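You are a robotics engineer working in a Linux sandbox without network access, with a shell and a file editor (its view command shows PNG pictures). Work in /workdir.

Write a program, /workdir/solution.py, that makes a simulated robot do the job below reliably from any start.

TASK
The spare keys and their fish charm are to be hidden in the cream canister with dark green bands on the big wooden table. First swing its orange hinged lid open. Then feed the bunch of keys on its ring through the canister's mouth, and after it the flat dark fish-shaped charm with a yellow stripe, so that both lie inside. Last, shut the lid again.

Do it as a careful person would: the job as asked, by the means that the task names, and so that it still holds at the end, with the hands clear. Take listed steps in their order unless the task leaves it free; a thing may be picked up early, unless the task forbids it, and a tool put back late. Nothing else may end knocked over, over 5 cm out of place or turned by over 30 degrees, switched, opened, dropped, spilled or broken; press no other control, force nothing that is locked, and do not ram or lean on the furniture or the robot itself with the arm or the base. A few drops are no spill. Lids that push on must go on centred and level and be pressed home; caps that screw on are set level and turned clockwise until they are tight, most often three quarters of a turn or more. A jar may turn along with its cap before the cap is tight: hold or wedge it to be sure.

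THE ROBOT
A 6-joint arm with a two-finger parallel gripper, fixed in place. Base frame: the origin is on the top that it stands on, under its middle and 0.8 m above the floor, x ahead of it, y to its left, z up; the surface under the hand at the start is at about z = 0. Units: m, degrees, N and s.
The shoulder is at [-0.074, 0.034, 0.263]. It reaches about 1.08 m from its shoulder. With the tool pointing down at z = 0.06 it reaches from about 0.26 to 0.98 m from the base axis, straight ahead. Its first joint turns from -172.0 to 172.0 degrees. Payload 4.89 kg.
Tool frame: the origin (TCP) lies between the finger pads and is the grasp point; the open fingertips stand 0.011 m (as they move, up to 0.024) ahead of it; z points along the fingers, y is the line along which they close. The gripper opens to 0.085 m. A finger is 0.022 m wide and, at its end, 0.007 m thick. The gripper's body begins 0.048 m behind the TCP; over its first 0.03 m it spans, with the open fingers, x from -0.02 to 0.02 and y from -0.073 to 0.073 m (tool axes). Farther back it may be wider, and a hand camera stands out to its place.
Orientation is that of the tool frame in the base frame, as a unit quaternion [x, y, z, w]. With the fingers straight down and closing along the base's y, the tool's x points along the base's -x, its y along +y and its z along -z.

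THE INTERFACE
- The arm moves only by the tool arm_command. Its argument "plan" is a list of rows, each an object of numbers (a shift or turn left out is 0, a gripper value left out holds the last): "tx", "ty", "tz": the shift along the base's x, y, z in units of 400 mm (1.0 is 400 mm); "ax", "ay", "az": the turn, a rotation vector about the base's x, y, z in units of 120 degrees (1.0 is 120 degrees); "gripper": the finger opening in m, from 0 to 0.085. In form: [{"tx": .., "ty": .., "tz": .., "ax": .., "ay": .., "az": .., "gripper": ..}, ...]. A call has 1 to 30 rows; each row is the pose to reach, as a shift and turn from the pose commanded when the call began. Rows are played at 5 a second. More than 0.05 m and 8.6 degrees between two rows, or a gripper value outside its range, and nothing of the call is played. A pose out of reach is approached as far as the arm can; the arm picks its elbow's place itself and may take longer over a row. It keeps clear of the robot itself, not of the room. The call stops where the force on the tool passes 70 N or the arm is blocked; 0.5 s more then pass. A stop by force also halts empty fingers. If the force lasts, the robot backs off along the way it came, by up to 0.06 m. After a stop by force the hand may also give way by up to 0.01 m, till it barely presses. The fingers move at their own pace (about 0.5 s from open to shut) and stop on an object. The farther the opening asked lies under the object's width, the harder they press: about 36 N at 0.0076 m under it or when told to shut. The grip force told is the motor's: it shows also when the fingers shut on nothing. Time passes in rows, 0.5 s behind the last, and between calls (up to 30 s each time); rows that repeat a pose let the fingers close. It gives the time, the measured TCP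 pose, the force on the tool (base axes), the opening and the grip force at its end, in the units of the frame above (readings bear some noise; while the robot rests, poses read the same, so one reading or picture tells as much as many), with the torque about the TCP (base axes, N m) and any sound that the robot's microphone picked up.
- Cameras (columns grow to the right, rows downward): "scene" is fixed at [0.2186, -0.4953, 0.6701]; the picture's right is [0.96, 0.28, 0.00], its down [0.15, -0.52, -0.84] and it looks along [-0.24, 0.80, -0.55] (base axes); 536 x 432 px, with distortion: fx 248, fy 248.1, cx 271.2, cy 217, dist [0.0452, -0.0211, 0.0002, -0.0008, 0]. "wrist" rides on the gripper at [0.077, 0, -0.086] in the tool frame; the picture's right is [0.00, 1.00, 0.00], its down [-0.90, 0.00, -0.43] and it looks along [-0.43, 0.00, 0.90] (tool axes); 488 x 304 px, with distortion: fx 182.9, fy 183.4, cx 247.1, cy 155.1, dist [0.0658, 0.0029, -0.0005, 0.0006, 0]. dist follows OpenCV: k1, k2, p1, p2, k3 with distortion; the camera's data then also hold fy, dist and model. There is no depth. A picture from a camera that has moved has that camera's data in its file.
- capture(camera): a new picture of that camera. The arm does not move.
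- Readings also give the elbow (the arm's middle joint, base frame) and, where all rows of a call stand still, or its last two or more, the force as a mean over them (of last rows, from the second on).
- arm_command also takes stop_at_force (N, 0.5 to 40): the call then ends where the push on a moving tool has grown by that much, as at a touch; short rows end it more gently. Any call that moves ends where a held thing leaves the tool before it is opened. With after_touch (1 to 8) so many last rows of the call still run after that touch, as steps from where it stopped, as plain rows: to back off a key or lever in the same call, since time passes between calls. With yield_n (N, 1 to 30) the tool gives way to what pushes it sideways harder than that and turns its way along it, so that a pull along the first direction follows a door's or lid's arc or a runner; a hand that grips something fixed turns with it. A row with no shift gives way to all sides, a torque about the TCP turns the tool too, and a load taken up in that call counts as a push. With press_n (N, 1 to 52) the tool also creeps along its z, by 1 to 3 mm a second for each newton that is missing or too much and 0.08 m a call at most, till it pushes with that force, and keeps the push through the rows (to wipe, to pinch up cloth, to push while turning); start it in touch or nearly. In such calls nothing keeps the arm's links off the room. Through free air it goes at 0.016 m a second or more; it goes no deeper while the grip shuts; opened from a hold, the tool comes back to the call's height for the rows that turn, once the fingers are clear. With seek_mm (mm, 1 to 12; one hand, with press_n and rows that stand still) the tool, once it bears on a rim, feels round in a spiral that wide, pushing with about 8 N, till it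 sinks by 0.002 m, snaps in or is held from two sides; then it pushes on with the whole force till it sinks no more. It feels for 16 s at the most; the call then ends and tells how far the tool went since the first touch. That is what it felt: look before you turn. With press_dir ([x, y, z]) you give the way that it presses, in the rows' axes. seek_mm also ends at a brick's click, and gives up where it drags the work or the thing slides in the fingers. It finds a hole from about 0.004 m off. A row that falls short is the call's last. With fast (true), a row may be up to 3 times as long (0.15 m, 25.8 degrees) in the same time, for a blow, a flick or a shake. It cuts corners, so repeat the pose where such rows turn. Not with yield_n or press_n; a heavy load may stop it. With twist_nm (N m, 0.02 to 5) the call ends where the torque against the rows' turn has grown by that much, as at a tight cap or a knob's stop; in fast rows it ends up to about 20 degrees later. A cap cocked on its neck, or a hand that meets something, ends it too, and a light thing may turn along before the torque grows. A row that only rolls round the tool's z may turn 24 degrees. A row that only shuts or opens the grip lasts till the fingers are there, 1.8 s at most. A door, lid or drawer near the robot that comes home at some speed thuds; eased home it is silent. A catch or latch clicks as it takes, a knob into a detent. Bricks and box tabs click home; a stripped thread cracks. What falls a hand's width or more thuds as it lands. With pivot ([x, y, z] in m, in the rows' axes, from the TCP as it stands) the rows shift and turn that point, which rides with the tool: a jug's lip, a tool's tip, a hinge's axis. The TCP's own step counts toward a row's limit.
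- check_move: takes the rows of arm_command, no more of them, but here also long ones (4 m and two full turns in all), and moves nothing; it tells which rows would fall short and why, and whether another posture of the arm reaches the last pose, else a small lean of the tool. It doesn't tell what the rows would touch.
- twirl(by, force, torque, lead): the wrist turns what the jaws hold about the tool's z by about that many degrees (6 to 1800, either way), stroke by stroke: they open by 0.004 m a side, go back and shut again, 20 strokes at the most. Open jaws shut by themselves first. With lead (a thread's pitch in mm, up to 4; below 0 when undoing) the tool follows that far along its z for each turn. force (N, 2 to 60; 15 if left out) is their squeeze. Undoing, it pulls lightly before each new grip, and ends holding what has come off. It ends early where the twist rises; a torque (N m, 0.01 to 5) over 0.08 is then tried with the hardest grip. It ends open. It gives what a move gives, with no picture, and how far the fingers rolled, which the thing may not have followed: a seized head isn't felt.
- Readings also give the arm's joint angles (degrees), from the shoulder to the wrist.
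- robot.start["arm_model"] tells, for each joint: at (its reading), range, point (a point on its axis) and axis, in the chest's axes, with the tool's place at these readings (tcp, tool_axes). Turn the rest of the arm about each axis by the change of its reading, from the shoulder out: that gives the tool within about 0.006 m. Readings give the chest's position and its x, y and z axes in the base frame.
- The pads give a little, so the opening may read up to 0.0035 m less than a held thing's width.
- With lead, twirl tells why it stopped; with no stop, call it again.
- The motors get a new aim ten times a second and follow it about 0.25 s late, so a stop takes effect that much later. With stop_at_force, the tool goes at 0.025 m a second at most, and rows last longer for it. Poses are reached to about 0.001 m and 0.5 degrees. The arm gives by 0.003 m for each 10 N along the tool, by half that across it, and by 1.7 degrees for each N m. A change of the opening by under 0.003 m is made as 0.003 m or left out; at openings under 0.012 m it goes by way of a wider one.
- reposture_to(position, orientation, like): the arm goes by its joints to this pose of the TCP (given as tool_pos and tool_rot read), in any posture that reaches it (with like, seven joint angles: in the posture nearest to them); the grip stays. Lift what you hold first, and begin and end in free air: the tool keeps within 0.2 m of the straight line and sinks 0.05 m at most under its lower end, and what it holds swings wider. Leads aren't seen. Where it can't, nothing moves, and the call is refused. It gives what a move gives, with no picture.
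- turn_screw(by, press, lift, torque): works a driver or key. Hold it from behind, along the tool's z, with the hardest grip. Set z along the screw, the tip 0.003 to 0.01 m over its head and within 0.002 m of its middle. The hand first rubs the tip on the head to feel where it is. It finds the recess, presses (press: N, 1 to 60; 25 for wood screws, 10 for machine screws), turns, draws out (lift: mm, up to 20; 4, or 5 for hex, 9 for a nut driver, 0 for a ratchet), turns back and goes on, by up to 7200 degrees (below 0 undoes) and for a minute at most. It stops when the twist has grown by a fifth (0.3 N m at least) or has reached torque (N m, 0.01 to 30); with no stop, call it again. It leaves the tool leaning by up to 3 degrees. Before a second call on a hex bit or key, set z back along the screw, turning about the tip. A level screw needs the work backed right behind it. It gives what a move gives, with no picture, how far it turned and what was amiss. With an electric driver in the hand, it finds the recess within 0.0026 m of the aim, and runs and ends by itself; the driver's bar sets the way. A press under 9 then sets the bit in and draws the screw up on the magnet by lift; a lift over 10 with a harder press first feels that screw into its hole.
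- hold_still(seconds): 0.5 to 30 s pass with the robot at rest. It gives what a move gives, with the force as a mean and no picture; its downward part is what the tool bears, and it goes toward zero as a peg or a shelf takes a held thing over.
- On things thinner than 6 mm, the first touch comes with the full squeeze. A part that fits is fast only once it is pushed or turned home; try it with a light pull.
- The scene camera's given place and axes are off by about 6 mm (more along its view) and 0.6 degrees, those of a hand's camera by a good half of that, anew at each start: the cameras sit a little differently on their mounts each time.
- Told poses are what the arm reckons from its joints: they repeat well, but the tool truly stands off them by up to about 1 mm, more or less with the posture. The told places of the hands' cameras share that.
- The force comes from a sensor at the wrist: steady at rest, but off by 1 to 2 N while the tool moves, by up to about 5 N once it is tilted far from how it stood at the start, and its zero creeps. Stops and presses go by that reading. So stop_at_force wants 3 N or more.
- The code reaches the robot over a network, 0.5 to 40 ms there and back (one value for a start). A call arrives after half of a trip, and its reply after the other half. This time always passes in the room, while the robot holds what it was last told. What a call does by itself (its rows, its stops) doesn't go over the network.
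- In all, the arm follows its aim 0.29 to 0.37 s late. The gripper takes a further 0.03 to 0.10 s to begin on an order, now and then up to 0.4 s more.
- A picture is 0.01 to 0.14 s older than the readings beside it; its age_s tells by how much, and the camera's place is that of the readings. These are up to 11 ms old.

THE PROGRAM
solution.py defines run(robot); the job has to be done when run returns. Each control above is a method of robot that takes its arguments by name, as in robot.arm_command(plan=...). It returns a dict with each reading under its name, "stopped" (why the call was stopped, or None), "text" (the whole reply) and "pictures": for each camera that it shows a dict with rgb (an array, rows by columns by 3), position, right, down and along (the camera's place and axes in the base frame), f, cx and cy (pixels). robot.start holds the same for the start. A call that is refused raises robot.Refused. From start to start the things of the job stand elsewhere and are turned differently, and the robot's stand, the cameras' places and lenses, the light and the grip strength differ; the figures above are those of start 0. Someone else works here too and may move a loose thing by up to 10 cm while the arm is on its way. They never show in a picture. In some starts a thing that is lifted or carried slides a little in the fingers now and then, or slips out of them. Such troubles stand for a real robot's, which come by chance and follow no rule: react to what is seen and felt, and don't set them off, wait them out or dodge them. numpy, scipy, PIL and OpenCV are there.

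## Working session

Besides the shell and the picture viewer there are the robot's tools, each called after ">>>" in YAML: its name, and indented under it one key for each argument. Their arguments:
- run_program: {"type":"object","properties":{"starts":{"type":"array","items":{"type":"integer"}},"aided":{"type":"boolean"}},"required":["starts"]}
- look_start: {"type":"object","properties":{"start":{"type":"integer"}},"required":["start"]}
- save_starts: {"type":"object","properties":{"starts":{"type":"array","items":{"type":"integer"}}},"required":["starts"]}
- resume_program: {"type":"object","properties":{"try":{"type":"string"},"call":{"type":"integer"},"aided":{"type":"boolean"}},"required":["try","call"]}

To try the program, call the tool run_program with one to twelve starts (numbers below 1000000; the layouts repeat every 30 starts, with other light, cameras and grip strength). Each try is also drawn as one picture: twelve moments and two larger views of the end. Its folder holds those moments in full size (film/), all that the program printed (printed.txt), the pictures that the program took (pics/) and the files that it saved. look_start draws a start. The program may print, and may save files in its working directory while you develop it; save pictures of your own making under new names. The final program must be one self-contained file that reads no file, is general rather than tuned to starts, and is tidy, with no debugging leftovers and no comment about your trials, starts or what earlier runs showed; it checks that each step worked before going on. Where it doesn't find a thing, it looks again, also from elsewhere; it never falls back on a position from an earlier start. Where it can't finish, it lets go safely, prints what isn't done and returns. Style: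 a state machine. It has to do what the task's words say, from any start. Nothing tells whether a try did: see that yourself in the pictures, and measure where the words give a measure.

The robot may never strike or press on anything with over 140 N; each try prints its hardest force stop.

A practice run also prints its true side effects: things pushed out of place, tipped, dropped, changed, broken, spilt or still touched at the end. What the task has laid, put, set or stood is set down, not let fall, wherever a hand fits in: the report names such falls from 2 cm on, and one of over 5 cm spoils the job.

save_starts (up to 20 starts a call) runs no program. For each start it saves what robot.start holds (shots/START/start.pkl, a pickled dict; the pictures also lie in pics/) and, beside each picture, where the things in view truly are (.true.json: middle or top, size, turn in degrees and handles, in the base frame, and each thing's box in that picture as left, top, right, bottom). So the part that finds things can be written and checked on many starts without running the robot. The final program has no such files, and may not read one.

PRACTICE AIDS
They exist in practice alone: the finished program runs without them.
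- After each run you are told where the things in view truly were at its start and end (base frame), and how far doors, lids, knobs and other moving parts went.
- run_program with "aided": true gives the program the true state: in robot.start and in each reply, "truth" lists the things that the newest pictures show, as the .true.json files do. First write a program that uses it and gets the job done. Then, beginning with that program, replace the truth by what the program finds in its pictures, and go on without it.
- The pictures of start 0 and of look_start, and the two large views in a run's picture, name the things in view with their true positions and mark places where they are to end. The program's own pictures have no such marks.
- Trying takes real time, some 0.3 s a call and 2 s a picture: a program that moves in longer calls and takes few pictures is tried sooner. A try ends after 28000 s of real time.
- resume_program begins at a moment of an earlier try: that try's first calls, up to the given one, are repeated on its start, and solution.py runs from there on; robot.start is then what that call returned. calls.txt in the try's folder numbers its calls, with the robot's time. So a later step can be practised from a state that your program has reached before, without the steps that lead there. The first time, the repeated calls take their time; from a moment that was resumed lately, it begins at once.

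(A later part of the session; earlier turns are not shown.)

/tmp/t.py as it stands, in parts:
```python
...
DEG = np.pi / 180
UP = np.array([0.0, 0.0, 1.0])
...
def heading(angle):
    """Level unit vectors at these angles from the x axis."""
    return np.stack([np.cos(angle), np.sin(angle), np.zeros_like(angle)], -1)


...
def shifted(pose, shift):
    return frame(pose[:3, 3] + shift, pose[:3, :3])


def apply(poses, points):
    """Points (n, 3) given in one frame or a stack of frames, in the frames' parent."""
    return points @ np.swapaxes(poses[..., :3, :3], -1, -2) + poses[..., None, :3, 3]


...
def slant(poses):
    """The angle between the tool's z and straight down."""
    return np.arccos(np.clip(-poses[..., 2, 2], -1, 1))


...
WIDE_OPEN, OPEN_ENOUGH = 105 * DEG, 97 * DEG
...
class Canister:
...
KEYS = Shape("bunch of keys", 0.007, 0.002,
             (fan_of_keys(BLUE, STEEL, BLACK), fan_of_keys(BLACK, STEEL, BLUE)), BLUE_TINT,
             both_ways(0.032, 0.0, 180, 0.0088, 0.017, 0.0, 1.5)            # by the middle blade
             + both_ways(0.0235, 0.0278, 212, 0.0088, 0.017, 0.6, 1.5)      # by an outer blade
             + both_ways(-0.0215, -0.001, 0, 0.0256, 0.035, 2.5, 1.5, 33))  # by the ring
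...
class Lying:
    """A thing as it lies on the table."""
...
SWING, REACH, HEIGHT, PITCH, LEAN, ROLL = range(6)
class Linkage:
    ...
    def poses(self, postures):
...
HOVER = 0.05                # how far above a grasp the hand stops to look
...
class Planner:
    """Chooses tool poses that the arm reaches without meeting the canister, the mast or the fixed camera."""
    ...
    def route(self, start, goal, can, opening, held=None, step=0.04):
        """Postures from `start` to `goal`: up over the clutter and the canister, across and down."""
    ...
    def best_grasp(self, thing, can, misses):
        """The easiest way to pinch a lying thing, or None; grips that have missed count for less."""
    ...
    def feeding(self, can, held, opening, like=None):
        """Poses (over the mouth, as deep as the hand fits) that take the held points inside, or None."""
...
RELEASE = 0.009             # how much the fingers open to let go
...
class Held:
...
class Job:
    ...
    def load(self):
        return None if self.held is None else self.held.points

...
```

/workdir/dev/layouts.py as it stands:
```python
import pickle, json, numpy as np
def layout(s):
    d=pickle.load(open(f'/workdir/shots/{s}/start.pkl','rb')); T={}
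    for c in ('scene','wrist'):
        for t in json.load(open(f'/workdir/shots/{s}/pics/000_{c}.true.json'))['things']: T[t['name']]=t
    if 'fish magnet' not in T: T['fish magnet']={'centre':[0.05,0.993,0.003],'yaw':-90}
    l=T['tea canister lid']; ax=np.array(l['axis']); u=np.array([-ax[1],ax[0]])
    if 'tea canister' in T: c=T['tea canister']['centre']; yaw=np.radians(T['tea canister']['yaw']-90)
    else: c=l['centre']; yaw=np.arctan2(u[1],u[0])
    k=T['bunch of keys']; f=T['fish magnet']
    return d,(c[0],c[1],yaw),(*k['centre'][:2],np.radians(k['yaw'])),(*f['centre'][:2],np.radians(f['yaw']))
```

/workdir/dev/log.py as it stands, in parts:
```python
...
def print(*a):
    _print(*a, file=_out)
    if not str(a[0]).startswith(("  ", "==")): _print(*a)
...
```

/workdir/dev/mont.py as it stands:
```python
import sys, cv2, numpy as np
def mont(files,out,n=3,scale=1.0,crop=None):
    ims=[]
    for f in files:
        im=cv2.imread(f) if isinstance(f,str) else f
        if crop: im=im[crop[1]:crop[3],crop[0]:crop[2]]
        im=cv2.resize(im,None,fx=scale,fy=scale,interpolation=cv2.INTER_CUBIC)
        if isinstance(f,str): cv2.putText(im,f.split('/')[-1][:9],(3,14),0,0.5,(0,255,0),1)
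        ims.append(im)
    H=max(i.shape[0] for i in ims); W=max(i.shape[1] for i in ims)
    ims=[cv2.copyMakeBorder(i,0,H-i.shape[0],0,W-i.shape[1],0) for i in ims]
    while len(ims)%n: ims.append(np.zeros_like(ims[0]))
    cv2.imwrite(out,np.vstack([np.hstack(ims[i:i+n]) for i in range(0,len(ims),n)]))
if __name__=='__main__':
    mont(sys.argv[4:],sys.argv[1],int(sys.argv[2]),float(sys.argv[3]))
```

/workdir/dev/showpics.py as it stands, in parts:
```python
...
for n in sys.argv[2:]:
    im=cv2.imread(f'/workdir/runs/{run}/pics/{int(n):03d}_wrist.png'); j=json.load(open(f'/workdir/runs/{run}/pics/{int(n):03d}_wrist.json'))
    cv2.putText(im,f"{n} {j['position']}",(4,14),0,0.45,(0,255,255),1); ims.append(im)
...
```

View /workdir/pics/show.png

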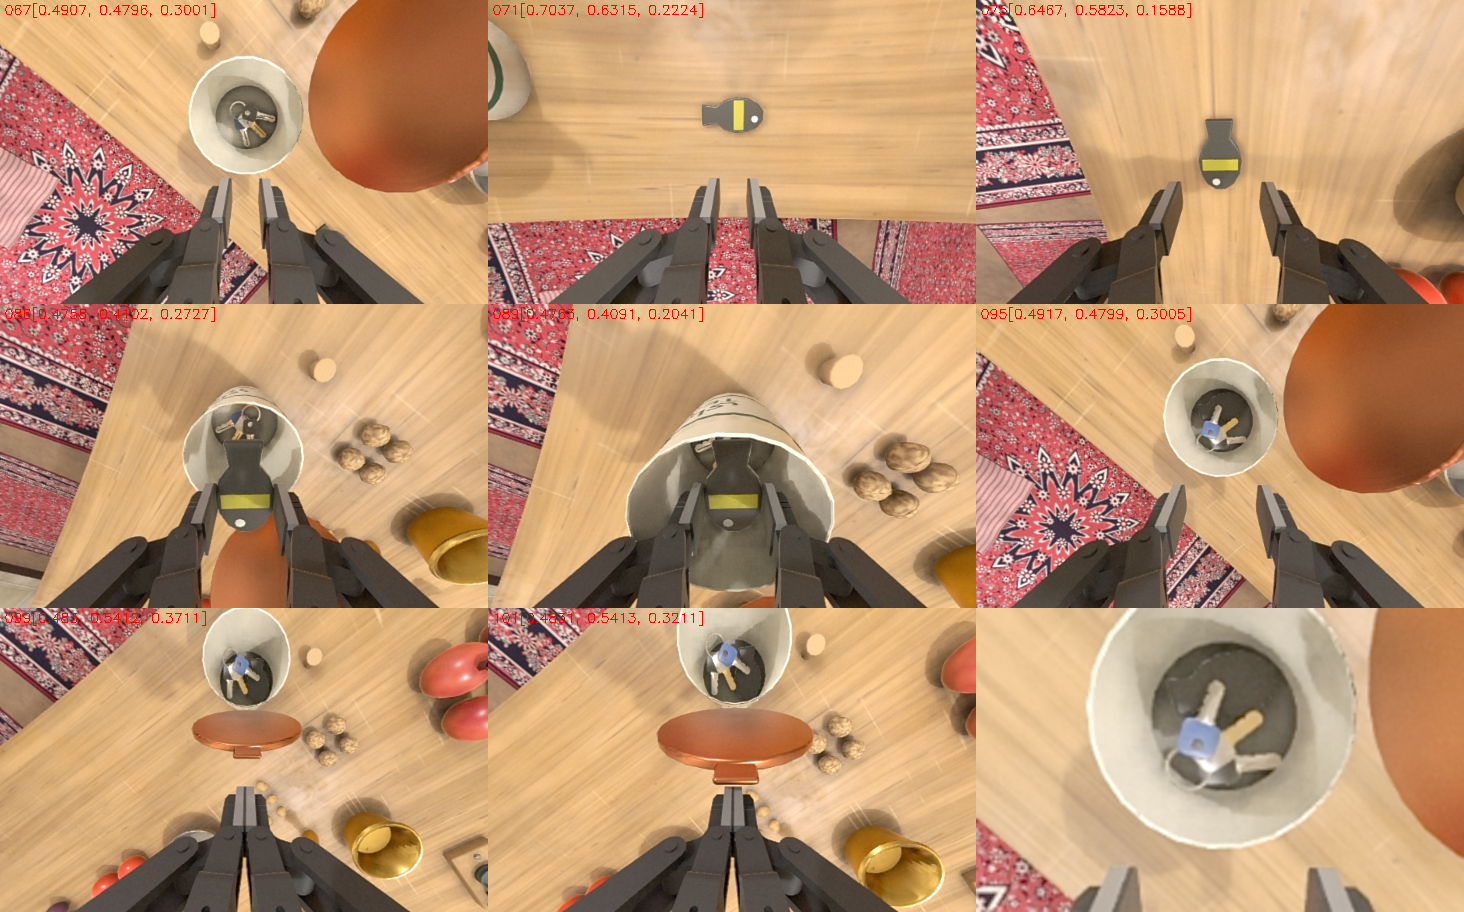

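```bash
cd /workdir; for s in 320 323; do ls runs/035_start$s/pics/*wrist.png | tr '\n' ' ' | sed "s#runs/035_start$s/pics/##g; s/_wrist.png//g"; echo; done; python3 - <<'EOF'
import cv2,glob,numpy as np,json
ims=[]
for s,idx in ((320,[4,5,6,-3,-2,-1]),(323,[4,5,6,7,8,9])):
    F=sorted(glob.glob(f'/workdir/runs/035_start{s}/pics/*wrist.png'))
    for i in idx:
        f=F[i]; im=cv2.imread(f); j=json.load(open(f[:-3]+'json')); cv2.putText(im,f'{s} '+f[-13:-10]+str(j['position']),(4,14),0,0.45,(0,0,255),1); ims.append(im)
cv2.imwrite('/workdir/pics/show.png',np.vstack([np.hstack(ims[i:i+3]) for i in range(0,12,3)]))
EOF
```

```text
000 002 005 009 013 016 020 024 038 040 047 051 055 067 072 076 081 085 096 099 105 109 111 118 120 
000 002 005 009 012 015 028 030 037 041 046 049 056 060 062 074 079 083 087 089 100 104 110 113 115 122 
```

View /workdir/pics/show.png

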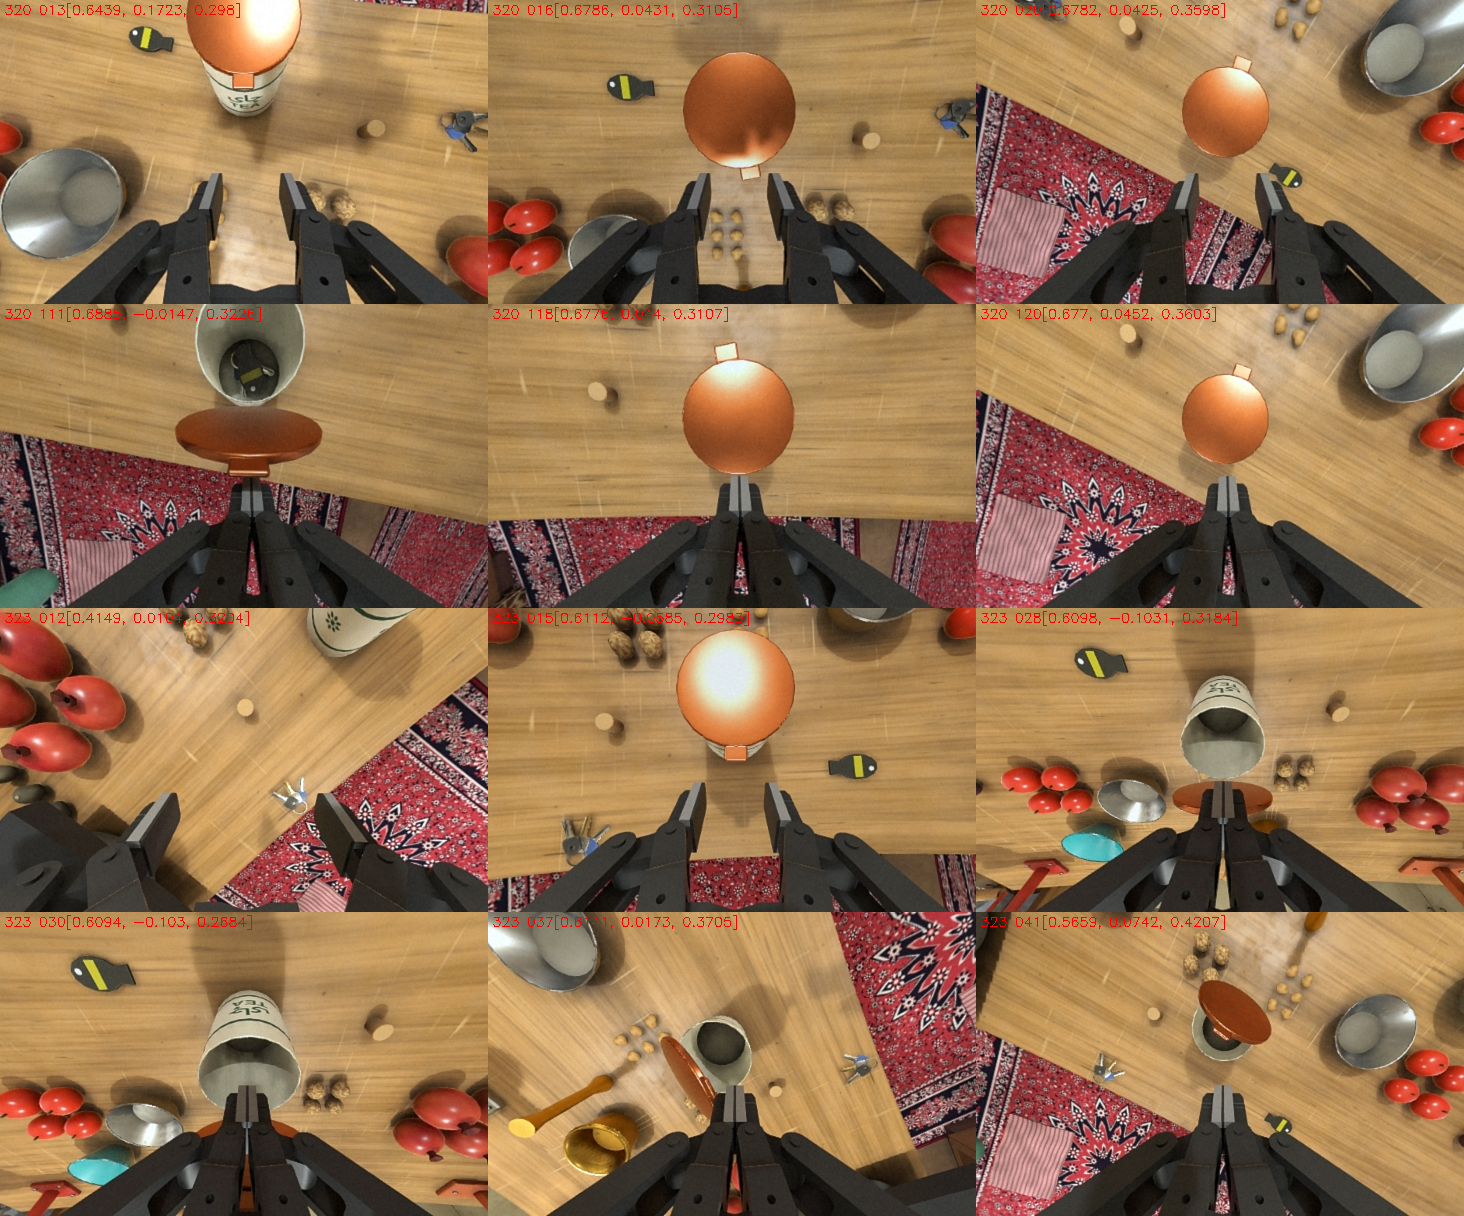

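>>> run_program:
  starts: [324,325,326,327,328,329,330,331,332,333,334,335]

```text
start 324: the program ran to its end; ended at 243 s after 110 calls; force stops 0; side effects: none; picture: runs/036_start324/film.png
truly, at the start (base frame, m): tea canister lid middle [-0.013, 0.773, 0.134], turned to -0.0 degrees (shut 0.0, open 110.0); bunch of keys middle [0.104, 0.493, 0.003], turned -46.0 degrees; tea canister middle [-0.013, 0.774, 0.065], turned -5.0 degrees; fish magnet middle [0.05, 0.893, 0.003], turned -90.0 degrees; pomegranate middle [-0.269, 0.381, 0.034], turned 126.0 degrees; pomegranate middle [-0.179, 0.38, 0.034], turned -21.0 degrees; walnut middle [-0.195, 0.551, 0.015], turned 103.0 degrees; walnut middle [-0.15, 0.55, 0.016], turned -97.0 degrees; walnut middle [-0.195, 0.594, 0.016], turned 80.0 degrees; pomegranate middle [-0.267, 0.293, 0.034], turned 47.0 degrees; walnut middle [-0.15, 0.593, 0.016], turned -147.0 degrees; pomegranate middle [-0.179, 0.293, 0.035], turned 50.0 degrees; brass pestle middle [-0.33, 0.715, 0.075], turned -90.0 degrees; brass mortar middle [-0.39, 0.61, 0.031], turned -90.0 degrees; walnut cracker lever middle [-0.648, 0.47, 0.213], turned to 98.0 degrees (shut 0.0, open 100.0); cork middle [-0.03, 0.53, 0.015], turned -90.0 degrees
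truly, at the end (base frame, m): tea canister lid middle [-0.012, 0.774, 0.134], turned to -0.0 degrees (shut 0.0, open 110.0); tea canister middle [-0.012, 0.775, 0.065], turned -4.0 degrees; shelled walnut middle [-0.17, 0.766, 0.006], turned -90.0 degrees; shelled walnut middle [-0.17, 0.73, 0.006], turned -90.0 degrees; shelled walnut middle [-0.206, 0.766, 0.006], turned -90.0 degrees; steel catch bowl middle [-0.21, 0.92, 0.023], turned -166.0 degrees; shelled walnut middle [-0.206, 0.73, 0.006], turned -90.0 degrees; shelled walnut middle [-0.242, 0.766, 0.006], turned -90.0 degrees; shelled walnut middle [-0.242, 0.73, 0.006], turned -90.0 degrees; ripe tomato middle [-0.15, 1.053, 0.023], turned -106.0 degrees; walnut middle [-0.15, 0.593, 0.016], turned -147.0 degrees; cork middle [-0.03, 0.53, 0.015], turned -90.0 degrees; walnut middle [-0.195, 0.594, 0.016], turned 80.0 degrees; ripe tomato middle [-0.218, 1.053, 0.024], turned -131.0 degrees; brass pestle middle [-0.33, 0.715, 0.075], turned -90.0 degrees; walnut middle [-0.15, 0.55, 0.016], turned -97.0 degrees
truly, parts that move: tea canister lid turns from 0 (shut) to 110 (open) degrees: -0 at the start, -0 to 104.8 on the way, -0 at the end; walnut cracker lever turns from 0 (shut) to 100 (open) degrees: 98 at the start, 98 to 98 on the way, 98 at the end

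start 325: the program ran to its end; ended at 194 s after 89 calls; force stops 0; side effects: none; picture: runs/036_start325/film.png
truly, at the start (base frame, m): tea canister lid middle [0.426, 0.516, 0.134], turned to -0.0 degrees (shut 0.0, open 110.0); bunch of keys middle [0.23, 0.342, 0.003], turned 106.0 degrees; tea canister middle [0.426, 0.515, 0.065], turned 144.0 degrees; fish magnet middle [0.632, 0.632, 0.003], turned -135.0 degrees
truly, at the end (base frame, m): tea canister lid middle [0.509, 0.475, 0.134], turned to -0.0 degrees (shut 0.0, open 110.0); tea canister middle [0.508, 0.474, 0.065], turned 146.0 degrees; cork middle [0.318, 0.431, 0.015], turned -135.0 degrees; walnut middle [0.277, 0.561, 0.016], turned 168.0 degrees; walnut middle [0.247, 0.53, 0.016], turned -142.0 degrees; shelled walnut middle [0.36, 0.671, 0.006], turned -135.0 degrees; walnut middle [0.246, 0.593, 0.016], turned 35.0 degrees; shelled walnut middle [0.386, 0.697, 0.006], turned -135.0 degrees; walnut middle [0.216, 0.563, 0.015], turned 58.0 degrees; shelled walnut middle [0.335, 0.697, 0.006], turned -135.0 degrees; shelled walnut middle [0.36, 0.722, 0.006], turned -135.0 degrees; shelled walnut middle [0.309, 0.722, 0.006], turned -135.0 degrees; shelled walnut middle [0.335, 0.748, 0.006], turned -135.0 degrees; pomegranate middle [0.107, 0.43, 0.034], turned -66.0 degrees
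truly, parts that move: tea canister lid turns from 0 (shut) to 110 (open) degrees: -0 at the start, -0 to 106.4 on the way, -0 at the end
LIFT_LID: the canister is not where it was

start 326: the program ran to its end; ended at 884 s after 246 calls; force stops 0; side effects: house keys on the floor; picture: runs/036_start326/film.png
truly, at the start (base frame, m): tea canister lid middle [0.036, 0.712, 0.134], turned to -0.0 degrees (shut 0.0, open 110.0); bunch of keys middle [0.045, 0.444, 0.003], turned -54.0 degrees; tea canister middle [0.036, 0.711, 0.065], turned 170.0 degrees; fish magnet middle [0.0, 0.843, 0.003], turned -90.0 degrees
truly, at the end (base frame, m): tea canister lid middle [0.026, 0.642, 0.183], turned to 104.9 degrees (shut 0.0, open 110.0); tea canister middle [0.036, 0.71, 0.065], turned 171.0 degrees; fish magnet middle [0.0, 0.843, 0.003], turned -90.0 degrees; cork middle [-0.08, 0.48, 0.015], turned -90.0 degrees; pomegranate middle [-0.229, 0.33, 0.034], turned -21.0 degrees; walnut middle [-0.2, 0.5, 0.016], turned -97.0 degrees; pomegranate middle [-0.229, 0.243, 0.035], turned 50.0 degrees; dried lime middle [-0.18, 0.14, 0.015], turned 121.0 degrees; walnut middle [-0.2, 0.543, 0.016], turned -147.0 degrees; walnut middle [-0.245, 0.5, 0.015], turned 103.0 degrees
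truly, parts that move: tea canister lid turns from 0 (shut) to 110 (open) degrees: -0 at the start, -0 to 104.9 on the way, 104.9 at the end
FEED: the bunch of keys slipped out of the fingers
FIND_THING: the bunch of keys cannot be found
FIND_THING: the bunch of keys cannot be found
FIND_THING: the bunch of keys cannot be found
FIND_THING: the bunch of keys cannot be found
FIND_THING: the bunch of keys cannot be found
FIND_THING: the bunch of keys cannot be found
FIND_THING: the bunch of keys cannot be found
FIND_THING: the bunch of keys cannot be found
FIND_THING: the bunch of keys cannot be found
FIND_THING: the bunch of keys cannot be found
FIND_THING: the bunch of keys cannot be found
FIND_THING: the bunch of keys cannot be found
FIND_THING: the bunch of keys cannot be found
FIND_THING: the bunch of keys cannot be found
FIND_THING: the bunch of keys cannot be found
FIND_THING: the bunch of keys cannot be found
Gave up at FIND_THING. Not done: the bunch of keys into the canister, the fish into the canister, the lid shut over them.

start 327: the program ran to its end; ended at 249 s after 103 calls; force stops 0; side effects: none; picture: runs/036_start327/film.png
truly, at the start (base frame, m): tea canister lid middle [0.113, 0.873, 0.134], turned to -0.0 degrees (shut 0.0, open 110.0); bunch of keys middle [0.052, 0.734, 0.003], turned 117.0 degrees; tea canister middle [0.114, 0.873, 0.065], turned -116.0 degrees; fish magnet middle [0.05, 0.993, 0.003], turned -90.0 degrees; pomegranate middle [-0.179, 0.393, 0.035], turned 50.0 degrees; pomegranate middle [-0.179, 0.48, 0.034], turned -21.0 degrees
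truly, at the end (base frame, m): tea canister lid middle [0.113, 0.872, 0.134], turned to -0.0 degrees (shut 0.0, open 110.0); tea canister middle [0.114, 0.872, 0.065], turned -116.0 degrees; cork middle [-0.03, 0.63, 0.015], turned -90.0 degrees; shelled walnut middle [-0.17, 0.83, 0.006], turned -90.0 degrees; shelled walnut middle [-0.17, 0.866, 0.006], turned -90.0 degrees; walnut middle [-0.15, 0.693, 0.016], turned -147.0 degrees; walnut middle [-0.15, 0.65, 0.016], turned -97.0 degrees; shelled walnut middle [-0.206, 0.83, 0.006], turned -90.0 degrees; shelled walnut middle [-0.206, 0.866, 0.006], turned -90.0 degrees; walnut middle [-0.195, 0.694, 0.016], turned 80.0 degrees
truly, parts that move: tea canister lid turns from 0 (shut) to 110 (open) degrees: -0 at the start, -0 to 106.5 on the way, -0 at the end

start 328: the program ran to its end; ended at 255 s after 106 calls; force stops 0; side effects: none; picture: runs/036_start328/film.png
truly, at the start (base frame, m): tea canister lid middle [0.489, 0.48, 0.134], turned to -0.0 degrees (shut 0.0, open 110.0); bunch of keys middle [0.322, 0.319, 0.003], turned -21.0 degrees; tea canister middle [0.49, 0.479, 0.065], turned -140.0 degrees; fish magnet middle [0.561, 0.561, 0.003], turned -135.0 degrees; walnut middle [0.207, 0.49, 0.016], turned 168.0 degrees; walnut middle [0.176, 0.522, 0.016], turned 35.0 degrees; walnut middle [0.176, 0.459, 0.016], turned -142.0 degrees; walnut middle [0.145, 0.492, 0.015], turned 58.0 degrees; shelled walnut middle [0.29, 0.601, 0.006], turned -135.0 degrees; brass pestle middle [0.166, 0.704, 0.075], turned -135.0 degrees; cork middle [0.247, 0.361, 0.015], turned -135.0 degrees; shelled walnut middle [0.264, 0.626, 0.006], turned -135.0 degrees; shelled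 walnut middle [0.315, 0.626, 0.006], turned -135.0 degrees; shelled walnut middle [0.29, 0.652, 0.006], turned -135.0 degrees; shelled walnut middle [0.239, 0.652, 0.006], turned -135.0 degrees; shelled walnut middle [0.264, 0.677, 0.006], turned -135.0 degrees
truly, at the end (base frame, m): tea canister lid middle [0.489, 0.479, 0.134], turned to -0.0 degrees (shut 0.0, open 110.0); tea canister middle [0.49, 0.478, 0.065], turned -140.0 degrees; cork middle [0.247, 0.361, 0.015], turned -135.0 degrees; shelled walnut middle [0.315, 0.626, 0.006], turned -135.0 degrees; shelled walnut middle [0.29, 0.601, 0.006], turned -135.0 degrees; walnut middle [0.207, 0.49, 0.016], turned 168.0 degrees; shelled walnut middle [0.29, 0.652, 0.006], turned -135.0 degrees; shelled walnut middle [0.264, 0.626, 0.006], turned -135.0 degrees; walnut middle [0.176, 0.459, 0.016], turned -142.0 degrees; walnut middle [0.176, 0.522, 0.016], turned 35.0 degrees; steel catch bowl middle [0.396, 0.764, 0.023], turned 149.0 degrees; shelled walnut middle [0.264, 0.677, 0.006], turned -135.0 degrees; shelled walnut middle [0.239, 0.652, 0.006], turned -135.0 degrees; walnut middle [0.145, 0.492, 0.015], turned 58.0 degrees; ripe tomato middle [0.532, 0.816, 0.023], turned -151.0 degrees
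truly, parts that move: tea canister lid turns from 0 (shut) to 110 (open) degrees: -0 at the start, -0 to 106.1 on the way, -0 at the end

start 329: the program ran to its end; ended at 198 s after 85 calls; force stops 0; side effects: none; picture: runs/036_start329/film.png
truly, at the start (base frame, m): tea canister lid middle [0.41, 0.338, 0.134], turned to -0.0 degrees (shut 0.0, open 110.0); bunch of keys middle [0.178, 0.366, 0.003], turned 48.0 degrees; tea canister middle [0.411, 0.339, 0.065], turned -70.0 degrees; fish magnet middle [0.596, 0.596, 0.003], turned -135.0 degrees
truly, at the end (base frame, m): tea canister lid middle [0.409, 0.339, 0.134], turned to -0.0 degrees (shut 0.0, open 110.0); tea canister middle [0.41, 0.34, 0.065], turned -70.0 degrees; cork middle [0.283, 0.396, 0.015], turned -135.0 degrees; walnut middle [0.242, 0.525, 0.016], turned 168.0 degrees; walnut middle [0.212, 0.495, 0.016], turned -142.0 degrees; shelled walnut middle [0.325, 0.636, 0.006], turned -135.0 degrees; walnut middle [0.211, 0.557, 0.016], turned 35.0 degrees; walnut middle [0.181, 0.527, 0.015], turned 58.0 degrees; shelled walnut middle [0.35, 0.662, 0.006], turned -135.0 degrees; shelled walnut middle [0.3, 0.662, 0.006], turned -135.0 degrees; shelled walnut middle [0.325, 0.687, 0.006], turned -135.0 degrees; pomegranate middle [0.071, 0.395, 0.034], turned -66.0 degrees; shelled walnut middle [0.274, 0.687, 0.006], turned -135.0 degrees
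truly, parts that move: tea canister lid turns from 0 (shut) to 110 (open) degrees: -0 at the start, -0 to 106.9 on the way, -0 at the end

start 330: the program ran to its end; ended at 209 s after 85 calls; force stops 0; side effects: none; picture: runs/036_start330/film.png
truly, at the start (base frame, m): tea canister lid middle [0.426, 0.492, 0.134], turned to -0.0 degrees (shut 0.0, open 110.0); bunch of keys middle [0.409, 0.317, 0.003], turned 67.0 degrees; tea canister middle [0.426, 0.491, 0.065], turned 156.0 degrees; fish magnet middle [0.667, 0.596, 0.003], turned -135.0 degrees
truly, at the end (base frame, m): tea canister lid middle [0.425, 0.492, 0.134], turned to -0.0 degrees (shut 0.0, open 110.0); tea canister middle [0.425, 0.491, 0.065], turned 156.0 degrees; cork middle [0.353, 0.396, 0.015], turned -135.0 degrees; walnut middle [0.313, 0.526, 0.016], turned 168.0 degrees; walnut middle [0.282, 0.495, 0.016], turned -142.0 degrees; walnut middle [0.282, 0.558, 0.016], turned 35.0 degrees; walnut middle [0.251, 0.527, 0.015], turned 58.0 degrees; shelled walnut middle [0.396, 0.636, 0.006], turned -135.0 degrees; shelled walnut middle [0.37, 0.662, 0.006], turned -135.0 degrees; shelled walnut middle [0.421, 0.662, 0.006], turned -135.0 degrees; pomegranate middle [0.142, 0.395, 0.034], turned -66.0 degrees; shelled walnut middle [0.396, 0.687, 0.006], turned -135.0 degrees; shelled walnut middle [0.345, 0.687, 0.006], turned -135.0 degrees; shelled walnut middle [0.37, 0.713, 0.006], turned -135.0 degrees; brass pestle middle [0.272, 0.739, 0.075], turned -135.0 degrees; pomegranate middle [0.079, 0.459, 0.034], turned 81.0 degrees
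truly, parts that move: tea canister lid turns from 0 (shut) to 110 (open) degrees: -0 at the start, -0 to 106.8 on the way, -0 at the end

start 331: the program ran to its end; ended at 202 s after 87 calls; force stops 0; side effects: none; picture: runs/036_start331/film.png
truly, at the start (base frame, m): tea canister lid middle [0.468, -0.526, 0.134], turned to -0.0 degrees (shut 0.0, open 110.0); bunch of keys middle [0.267, -0.448, 0.003], turned -4.0 degrees; tea canister middle [0.469, -0.525, 0.065], turned -57.0 degrees; fish magnet middle [0.596, -0.667, 0.003], turned 135.0 degrees; cork middle [0.396, -0.354, 0.015], turned 135.0 degrees; walnut middle [0.525, -0.313, 0.016], turned 78.0 degrees; walnut middle [0.495, -0.282, 0.016], turned 128.0 degrees; walnut middle [0.557, -0.282, 0.016], turned -55.0 degrees; walnut middle [0.527, -0.251, 0.015], turned -32.0 degrees; shelled walnut middle [0.636, -0.396, 0.006], turned 135.0 degrees; shelled walnut middle [0.662, -0.37, 0.006], turned 135.0 degrees; shelled walnut middle [0.662, -0.421, 0.006], turned 135.0 degrees; brass pestle middle [0.739, -0.272, 0.075], turned 135.0 degrees; shelled walnut middle [0.687, -0.396, 0.006], turned 135.0 degrees; pomegranate middle [0.395, -0.142, 0.034], turned -156.0 degrees; shelled walnut middle [0.687, -0.345, 0.006], turned 135.0 degrees
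truly, at the end (base frame, m): tea canister lid middle [0.469, -0.526, 0.134], turned to -0.0 degrees (shut 0.0, open 110.0); tea canister middle [0.47, -0.525, 0.065], turned -58.0 degrees; cork middle [0.396, -0.354, 0.015], turned 135.0 degrees; walnut middle [0.525, -0.313, 0.016], turned 78.0 degrees; walnut middle [0.495, -0.282, 0.016], turned 128.0 degrees; walnut middle [0.557, -0.282, 0.016], turned -55.0 degrees; walnut middle [0.527, -0.251, 0.015], turned -32.0 degrees; steel catch bowl middle [0.799, -0.502, 0.023], turned 59.0 degrees; pomegranate middle [0.395, -0.142, 0.034], turned -156.0 degrees; ripe tomato middle [0.851, -0.639, 0.023], turned 119.0 degrees; brass mortar middle [0.707, -0.156, 0.031], turned 135.0 degrees
truly, parts that move: tea canister lid turns from 0 (shut) to 110 (open) degrees: -0 at the start, -0 to 105 on the way, -0 at the end

start 332: the program ran to its end; ended at 310 s after 138 calls; force stops 0; side effects: none; picture: runs/036_start332/film.png
truly, at the start (base frame, m): tea canister lid middle [0.588, 0.546, 0.134], turned to -0.0 degrees (shut 0.0, open 110.0); bunch of keys middle [0.46, 0.502, 0.003], turned 18.0 degrees; tea canister middle [0.589, 0.545, 0.065], turned -152.0 degrees; fish magnet middle [0.702, 0.632, 0.003], turned -135.0 degrees; cork middle [0.389, 0.431, 0.015], turned -135.0 degrees
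truly, at the end (base frame, m): tea canister lid middle [0.621, 0.451, 0.134], turned to -0.0 degrees (shut 0.0, open 110.0); tea canister middle [0.621, 0.45, 0.065], turned -154.0 degrees; cork middle [0.389, 0.431, 0.015], turned -135.0 degrees
truly, parts that move: tea canister lid turns from 0 (shut) to 110 (open) degrees: -0 at the start, -0 to 104.4 on the way, -0 at the end
LIFT_LID: the fingers missed the tab
CHECK_CANISTER: the canister has to be looked at in its new place
PICK: the bunch of keys slipped out of the fingers
CHECK_CANISTER: the canister does not show clearly
CHECK_CANISTER: the canister does not show clearly

start 333: the program ran to its end; ended at 252 s after 106 calls; force stops 0; side effects: none; picture: runs/036_start333/film.png
truly, at the start (base frame, m): tea canister lid middle [0.579, 0.565, 0.134], turned to -0.0 degrees (shut 0.0, open 110.0); bunch of keys middle [0.262, 0.416, 0.003], turned 23.0 degrees; tea canister middle [0.579, 0.566, 0.065], turned -14.0 degrees; fish magnet middle [0.667, 0.667, 0.003], turned -135.0 degrees; pomegranate middle [0.142, 0.466, 0.034], turned -66.0 degrees; pomegranate middle [0.079, 0.53, 0.034], turned 81.0 degrees; pomegranate middle [0.08, 0.405, 0.035], turned 5.0 degrees; pomegranate middle [0.018, 0.467, 0.034], turned 2.0 degrees; walnut middle [0.251, 0.598, 0.015], turned 58.0 degrees; walnut middle [0.282, 0.565, 0.016], turned -142.0 degrees; walnut middle [0.282, 0.628, 0.016], turned 35.0 degrees; walnut middle [0.313, 0.596, 0.016], turned 168.0 degrees; cork middle [0.354, 0.467, 0.015], turned -135.0 degrees; dried lime middle [0.011, 0.329, 0.015], turned 68.0 degrees; dried lime middle [-0.021, 0.36, 0.015], turned -73.0 degrees; dried lime middle [0.043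, 0.297, 0.015], turned 76.0 degrees
truly, at the end (base frame, m): tea canister lid middle [0.58, 0.566, 0.134], turned to -0.0 degrees (shut 0.0, open 110.0); tea canister middle [0.58, 0.567, 0.065], turned -14.0 degrees; shelled walnut middle [0.421, 0.732, 0.006], turned -135.0 degrees; shelled walnut middle [0.396, 0.707, 0.006], turned -135.0 degrees; shelled walnut middle [0.396, 0.758, 0.006], turned -135.0 degrees; shelled walnut middle [0.37, 0.732, 0.006], turned -135.0 degrees; steel catch bowl middle [0.502, 0.87, 0.023], turned 149.0 degrees; walnut middle [0.313, 0.596, 0.016], turned 168.0 degrees; cork middle [0.354, 0.467, 0.015], turned -135.0 degrees; shelled walnut middle [0.37, 0.783, 0.006], turned -135.0 degrees; shelled walnut middle [0.345, 0.758, 0.006], turned -135.0 degrees; walnut middle [0.282, 0.628, 0.016], turned 35.0 degrees; walnut middle [0.282, 0.565, 0.016], turned -142.0 degrees; ripe tomato middle [0.639, 0.922, 0.023], turned -151.0 degrees; walnut middle [0.251, 0.598, 0.015], turned 58.0 degrees; brass pestle middle [0.272, 0.81, 0.075], turned -135.0 degrees
truly, parts that move: tea canister lid turns from 0 (shut) to 110 (open) degrees: -0 at the start, -0 to 105.6 on the way, -0 at the end

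start 334: the program ran to its end; ended at 249 s after 102 calls; force stops 0; side effects: none; picture: runs/036_start334/film.png
truly, at the start (base frame, m): tea canister lid middle [0.126, 0.771, 0.134], turned to -0.0 degrees (shut 0.0, open 110.0); bunch of keys middle [0.091, 0.565, 0.003], turned -34.0 degrees; tea canister middle [0.125, 0.772, 0.065], turned 56.0 degrees; fish magnet middle [0.05, 0.893, 0.003], turned -90.0 degrees; cork middle [-0.03, 0.53, 0.015], turned -90.0 degrees; walnut middle [-0.15, 0.593, 0.016], turned -147.0 degrees; walnut middle [-0.15, 0.55, 0.016], turned -97.0 degrees
truly, at the end (base frame, m): tea canister lid middle [0.126, 0.773, 0.134], turned to -0.0 degrees (shut 0.0, open 110.0); tea canister middle [0.125, 0.773, 0.065], turned 55.0 degrees; shelled walnut middle [-0.17, 0.73, 0.006], turned -90.0 degrees; cork middle [-0.03, 0.53, 0.015], turned -90.0 degrees; shelled walnut middle [-0.206, 0.73, 0.006], turned -90.0 degrees; walnut middle [-0.15, 0.593, 0.016], turned -147.0 degrees; steel catch bowl middle [-0.21, 0.92, 0.023], turned -166.0 degrees; ripe tomato middle [-0.15, 1.053, 0.023], turned -106.0 degrees; walnut middle [-0.15, 0.55, 0.016], turned -97.0 degrees; walnut middle [-0.195, 0.594, 0.016], turned 80.0 degrees; walnut middle [-0.195, 0.551, 0.015], turned 103.0 degrees; ripe tomato middle [-0.218, 1.053, 0.024], turned -131.0 degrees; ripe tomato middle [-0.15, 1.119, 0.024], turned -80.0 degrees
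truly, parts that move: tea canister lid turns from 0 (shut) to 110 (open) degrees: -0 at the start, -0 to 106.1 on the way, -0 at the end

start 335: the program ran to its end; ended at 253 s after 102 calls; force stops 0; side effects: none; picture: runs/036_start335/film.png
truly, at the start (base frame, m): tea canister lid middle [0.025, 0.729, 0.134], turned to -0.0 degrees (shut 0.0, open 110.0); bunch of keys middle [0.087, 0.525, 0.003], turned 169.0 degrees; tea canister middle [0.025, 0.73, 0.065], turned -16.0 degrees; fish magnet middle [0.0, 0.943, 0.003], turned -90.0 degrees; pomegranate middle [-0.319, 0.431, 0.034], turned 126.0 degrees; pomegranate middle [-0.229, 0.43, 0.034], turned -21.0 degrees; pomegranate middle [-0.317, 0.343, 0.034], turned 47.0 degrees; walnut cracker lever middle [-0.698, 0.52, 0.213], turned to 98.0 degrees (shut 0.0, open 100.0); pomegranate middle [-0.229, 0.343, 0.035], turned 50.0 degrees; pomegranate press lever middle [-0.628, 0.12, 0.403], turned to 98.0 degrees (shut 0.0, open 100.0)
truly, at the end (base frame, m): tea canister lid middle [0.024, 0.73, 0.134], turned to -0.0 degrees (shut 0.0, open 110.0); cork middle [-0.08, 0.58, 0.015], turned -90.0 degrees; shelled walnut middle [-0.22, 0.78, 0.006], turned -90.0 degrees; shelled walnut middle [-0.22, 0.816, 0.006], turned -90.0 degrees; walnut middle [-0.2, 0.643, 0.016], turned -147.0 degrees; walnut middle [-0.2, 0.6, 0.016], turned -97.0 degrees; shelled walnut middle [-0.256, 0.78, 0.006], turned -90.0 degrees; shelled walnut middle [-0.256, 0.816, 0.006], turned -90.0 degrees; walnut middle [-0.245, 0.644, 0.016], turned 80.0 degrees; shelled walnut middle [-0.292, 0.78, 0.006], turned -90.0 degrees; walnut middle [-0.245, 0.601, 0.015], turned 103.0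 degrees; shelled walnut middle [-0.292, 0.816, 0.006], turned -90.0 degrees; steel catch bowl middle [-0.26, 0.97, 0.023], turned -166.0 degrees
truly, parts that move: tea canister lid turns from 0 (shut) to 110 (open) degrees: -0 at the start, -0 to 106.4 on the way, -0 at the end; walnut cracker lever turns from 0 (shut) to 100 (open) degrees: 98 at the start, 98 to 98 on the way, 98 at the end; pomegranate press lever turns from 0 (shut) to 100 (open) degrees: 98 at the start, 98 to 98 on the way, 98 at the end
```

```bash
cd /workdir; python3 dev/inside.py 036; sed -n 28,50p runs/036_start326/calls.txt | cut -c1-200; echo; sed -n 30,52p runs/032_start206/calls.txt | cut -c1-200; cat > dev/exp_path.py <<'EOF'
import sys; sys.path[:0]=['/workdir/dev','/tmp']
from t import *
from layouts import layout
np.set_printoptions(precision=3,suppress=True,linewidth=200)
s=int(sys.argv[1]); d,c,k,f=layout(s); P=Planner(d); u=heading(f[2]+np.pi/2); o=np.array([f[0],f[1],0])
K=Lying(KEYS,*k); can=Canister(*c,WIDE_OPEN)
g=P.best_grasp(K,can,Counter()); h=Held(K,g.pose,g.grip.width); over,_=P.feeding(can,h.points,h.width+RELEASE)
r=P.route(shifted(g.pose,HOVER*UP),over,can,h.width,h.points,0.025); T=P.linkage.poses(r); pts=apply(T,h.points).mean(1)
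for a,b,p in list(zip(T,pts,r))[::3]: print(a[:3,3],b,'edge %.3f'%(0.132-(b-o)@u),'roll %.0f slant %.0f'%(p[ROLL]/DEG,slant(a)/DEG))
EOF
python3 dev/exp_path.py 26
```

```text
28 75.1 s arm_command
29 77.2 s arm_command
30 78.6 s arm_command
31 78.7 s capture
32 80.8 s arm_command
33 80.9 s capture
34 82.0 s arm_command
35 84.1 s arm_command
36 87.1 s arm_command
37 87.9 s arm_command
38 89.2 s arm_command
39 91.0 s arm_command
40 94.5 s arm_command
41 95.5 s arm_command
42 96.5 s arm_command
43 97.5 s arm_command
44 98.6 s arm_command
45 107.4 s arm_command
46 107.4 s capture
47 117.1 s arm_command
48 118.2 s arm_command
49 123.3 s arm_command
50 123.3 s capture

30 67.8 s capture
31 81.8 s arm_command
32 81.8 s capture
33 85.3 s arm_command
34 85.3 s capture
35 86.5 s arm_command
36 88.6 s arm_command
37 91.5 s arm_command
38 92.3 s arm_command
39 93.6 s arm_command
40 95.5 s arm_command
41 98.5 s arm_command
42 99.3 s arm_command
43 100.4 s arm_command
44 102.8 s arm_command
45 104.3 s arm_command
46 105.5 s arm_command
47 105.5 s capture
48 118.4 s arm_command
49 118.4 s capture
50 123.5 s arm_command
51 123.5 s capture
52 141.5 s arm_command
[0.064 0.418 0.074] [0.045 0.444 0.053] edge 0.087 roll 125 slant 0
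[0.064 0.418 0.148] [0.045 0.444 0.127] edge 0.087 roll 125 slant 0
[0.064 0.418 0.221] [0.045 0.444 0.2  ] edge 0.087 roll 125 slant 0
[0.064 0.418 0.294] [0.045 0.444 0.274] edge 0.087 roll 125 slant 0
[0.064 0.454 0.295] [0.036 0.47  0.275] edge 0.096 roll 104 slant 1
[0.062 0.489 0.295] [0.03  0.495 0.276] edge 0.102 roll 82 slant 2
[0.059 0.525 0.296] [0.027 0.518 0.276] edge 0.105 roll 61 slant 3
[0.055 0.56  0.297] [0.028 0.543 0.277] edge 0.104 roll 40 slant 5
[0.05  0.596 0.298] [0.032 0.57  0.276] edge 0.100 roll 18 slant 6
[0.043 0.632 0.299] [0.036 0.602 0.276] edge 0.096 roll -3 slant 7
[0.035 0.667 0.3  ] [0.04  0.638 0.276] edge 0.092 roll -24 slant 8
[0.026 0.702 0.301] [0.042 0.679 0.276] edge 0.090 roll -45 slant 9
[0.02  0.726 0.281] [0.041 0.708 0.255] edge 0.091 roll -60 slant 10
[0.02  0.726 0.218] [0.041 0.708 0.192] edge 0.091 roll -60 slant 10
```

View /workdir/pics/inside.png

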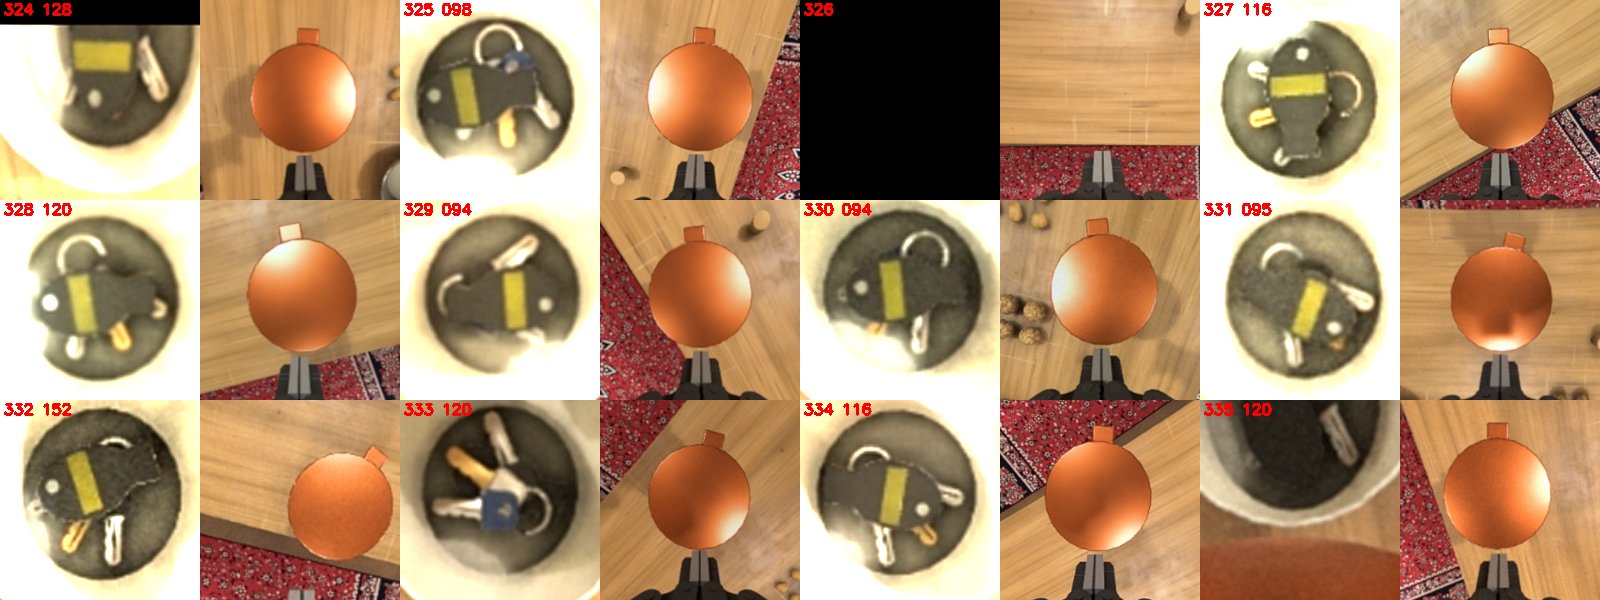

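```bash
cd /workdir; grep -h "^MOVED" runs/02[0-9]*/printed.txt runs/031*/printed.txt runs/034*/printed.txt | python3 -c "
import sys,re,numpy as np,collections
C=collections.Counter()
for l in sys.stdin:
    m=re.match(r'MOVED call \d+ t \d+ (\w+) ([a-z ]+) \[([^\]]*)\] \S+ -> \[([^\]]*)\]',l)
    if m:
        d=np.linalg.norm(np.subtract(*[np.array(x.split(','),float) for x in m.group(3,4)]))
        if d>0.02: C[m.group(1),m.group(2)]+=1
for k,v in C.most_common(): print(k,v)
"; grep -h "canister is not\|new place\|met some" runs/0[23]*/printed.txt | sort | uniq -c
```

```text
('pick', 'bunch of keys') 14
('lift_lid', 'tea canister') 7
('pick', 'tea canister') 6
('find_thing', 'bunch of keys') 4
('check_canister', 'tea canister') 2
('push_lid_open', 'tea canister') 1
('find_thing', 'tea canister') 1
      9 CHECK_CANISTER: the canister has to be looked at in its new place
      2 FEED: the canister is not where it was
      2 FIND_THING: the canister is not where it was
      9 LIFT_LID: the canister is not where it was
      2 PICK: the canister is not where it was
      1 PUSH_LID_OPEN: the canister is not where it was
      1 blade 180 24 FAIL the canister is not where it was
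      1 head 0 45 FAIL the hand met something on its way
```

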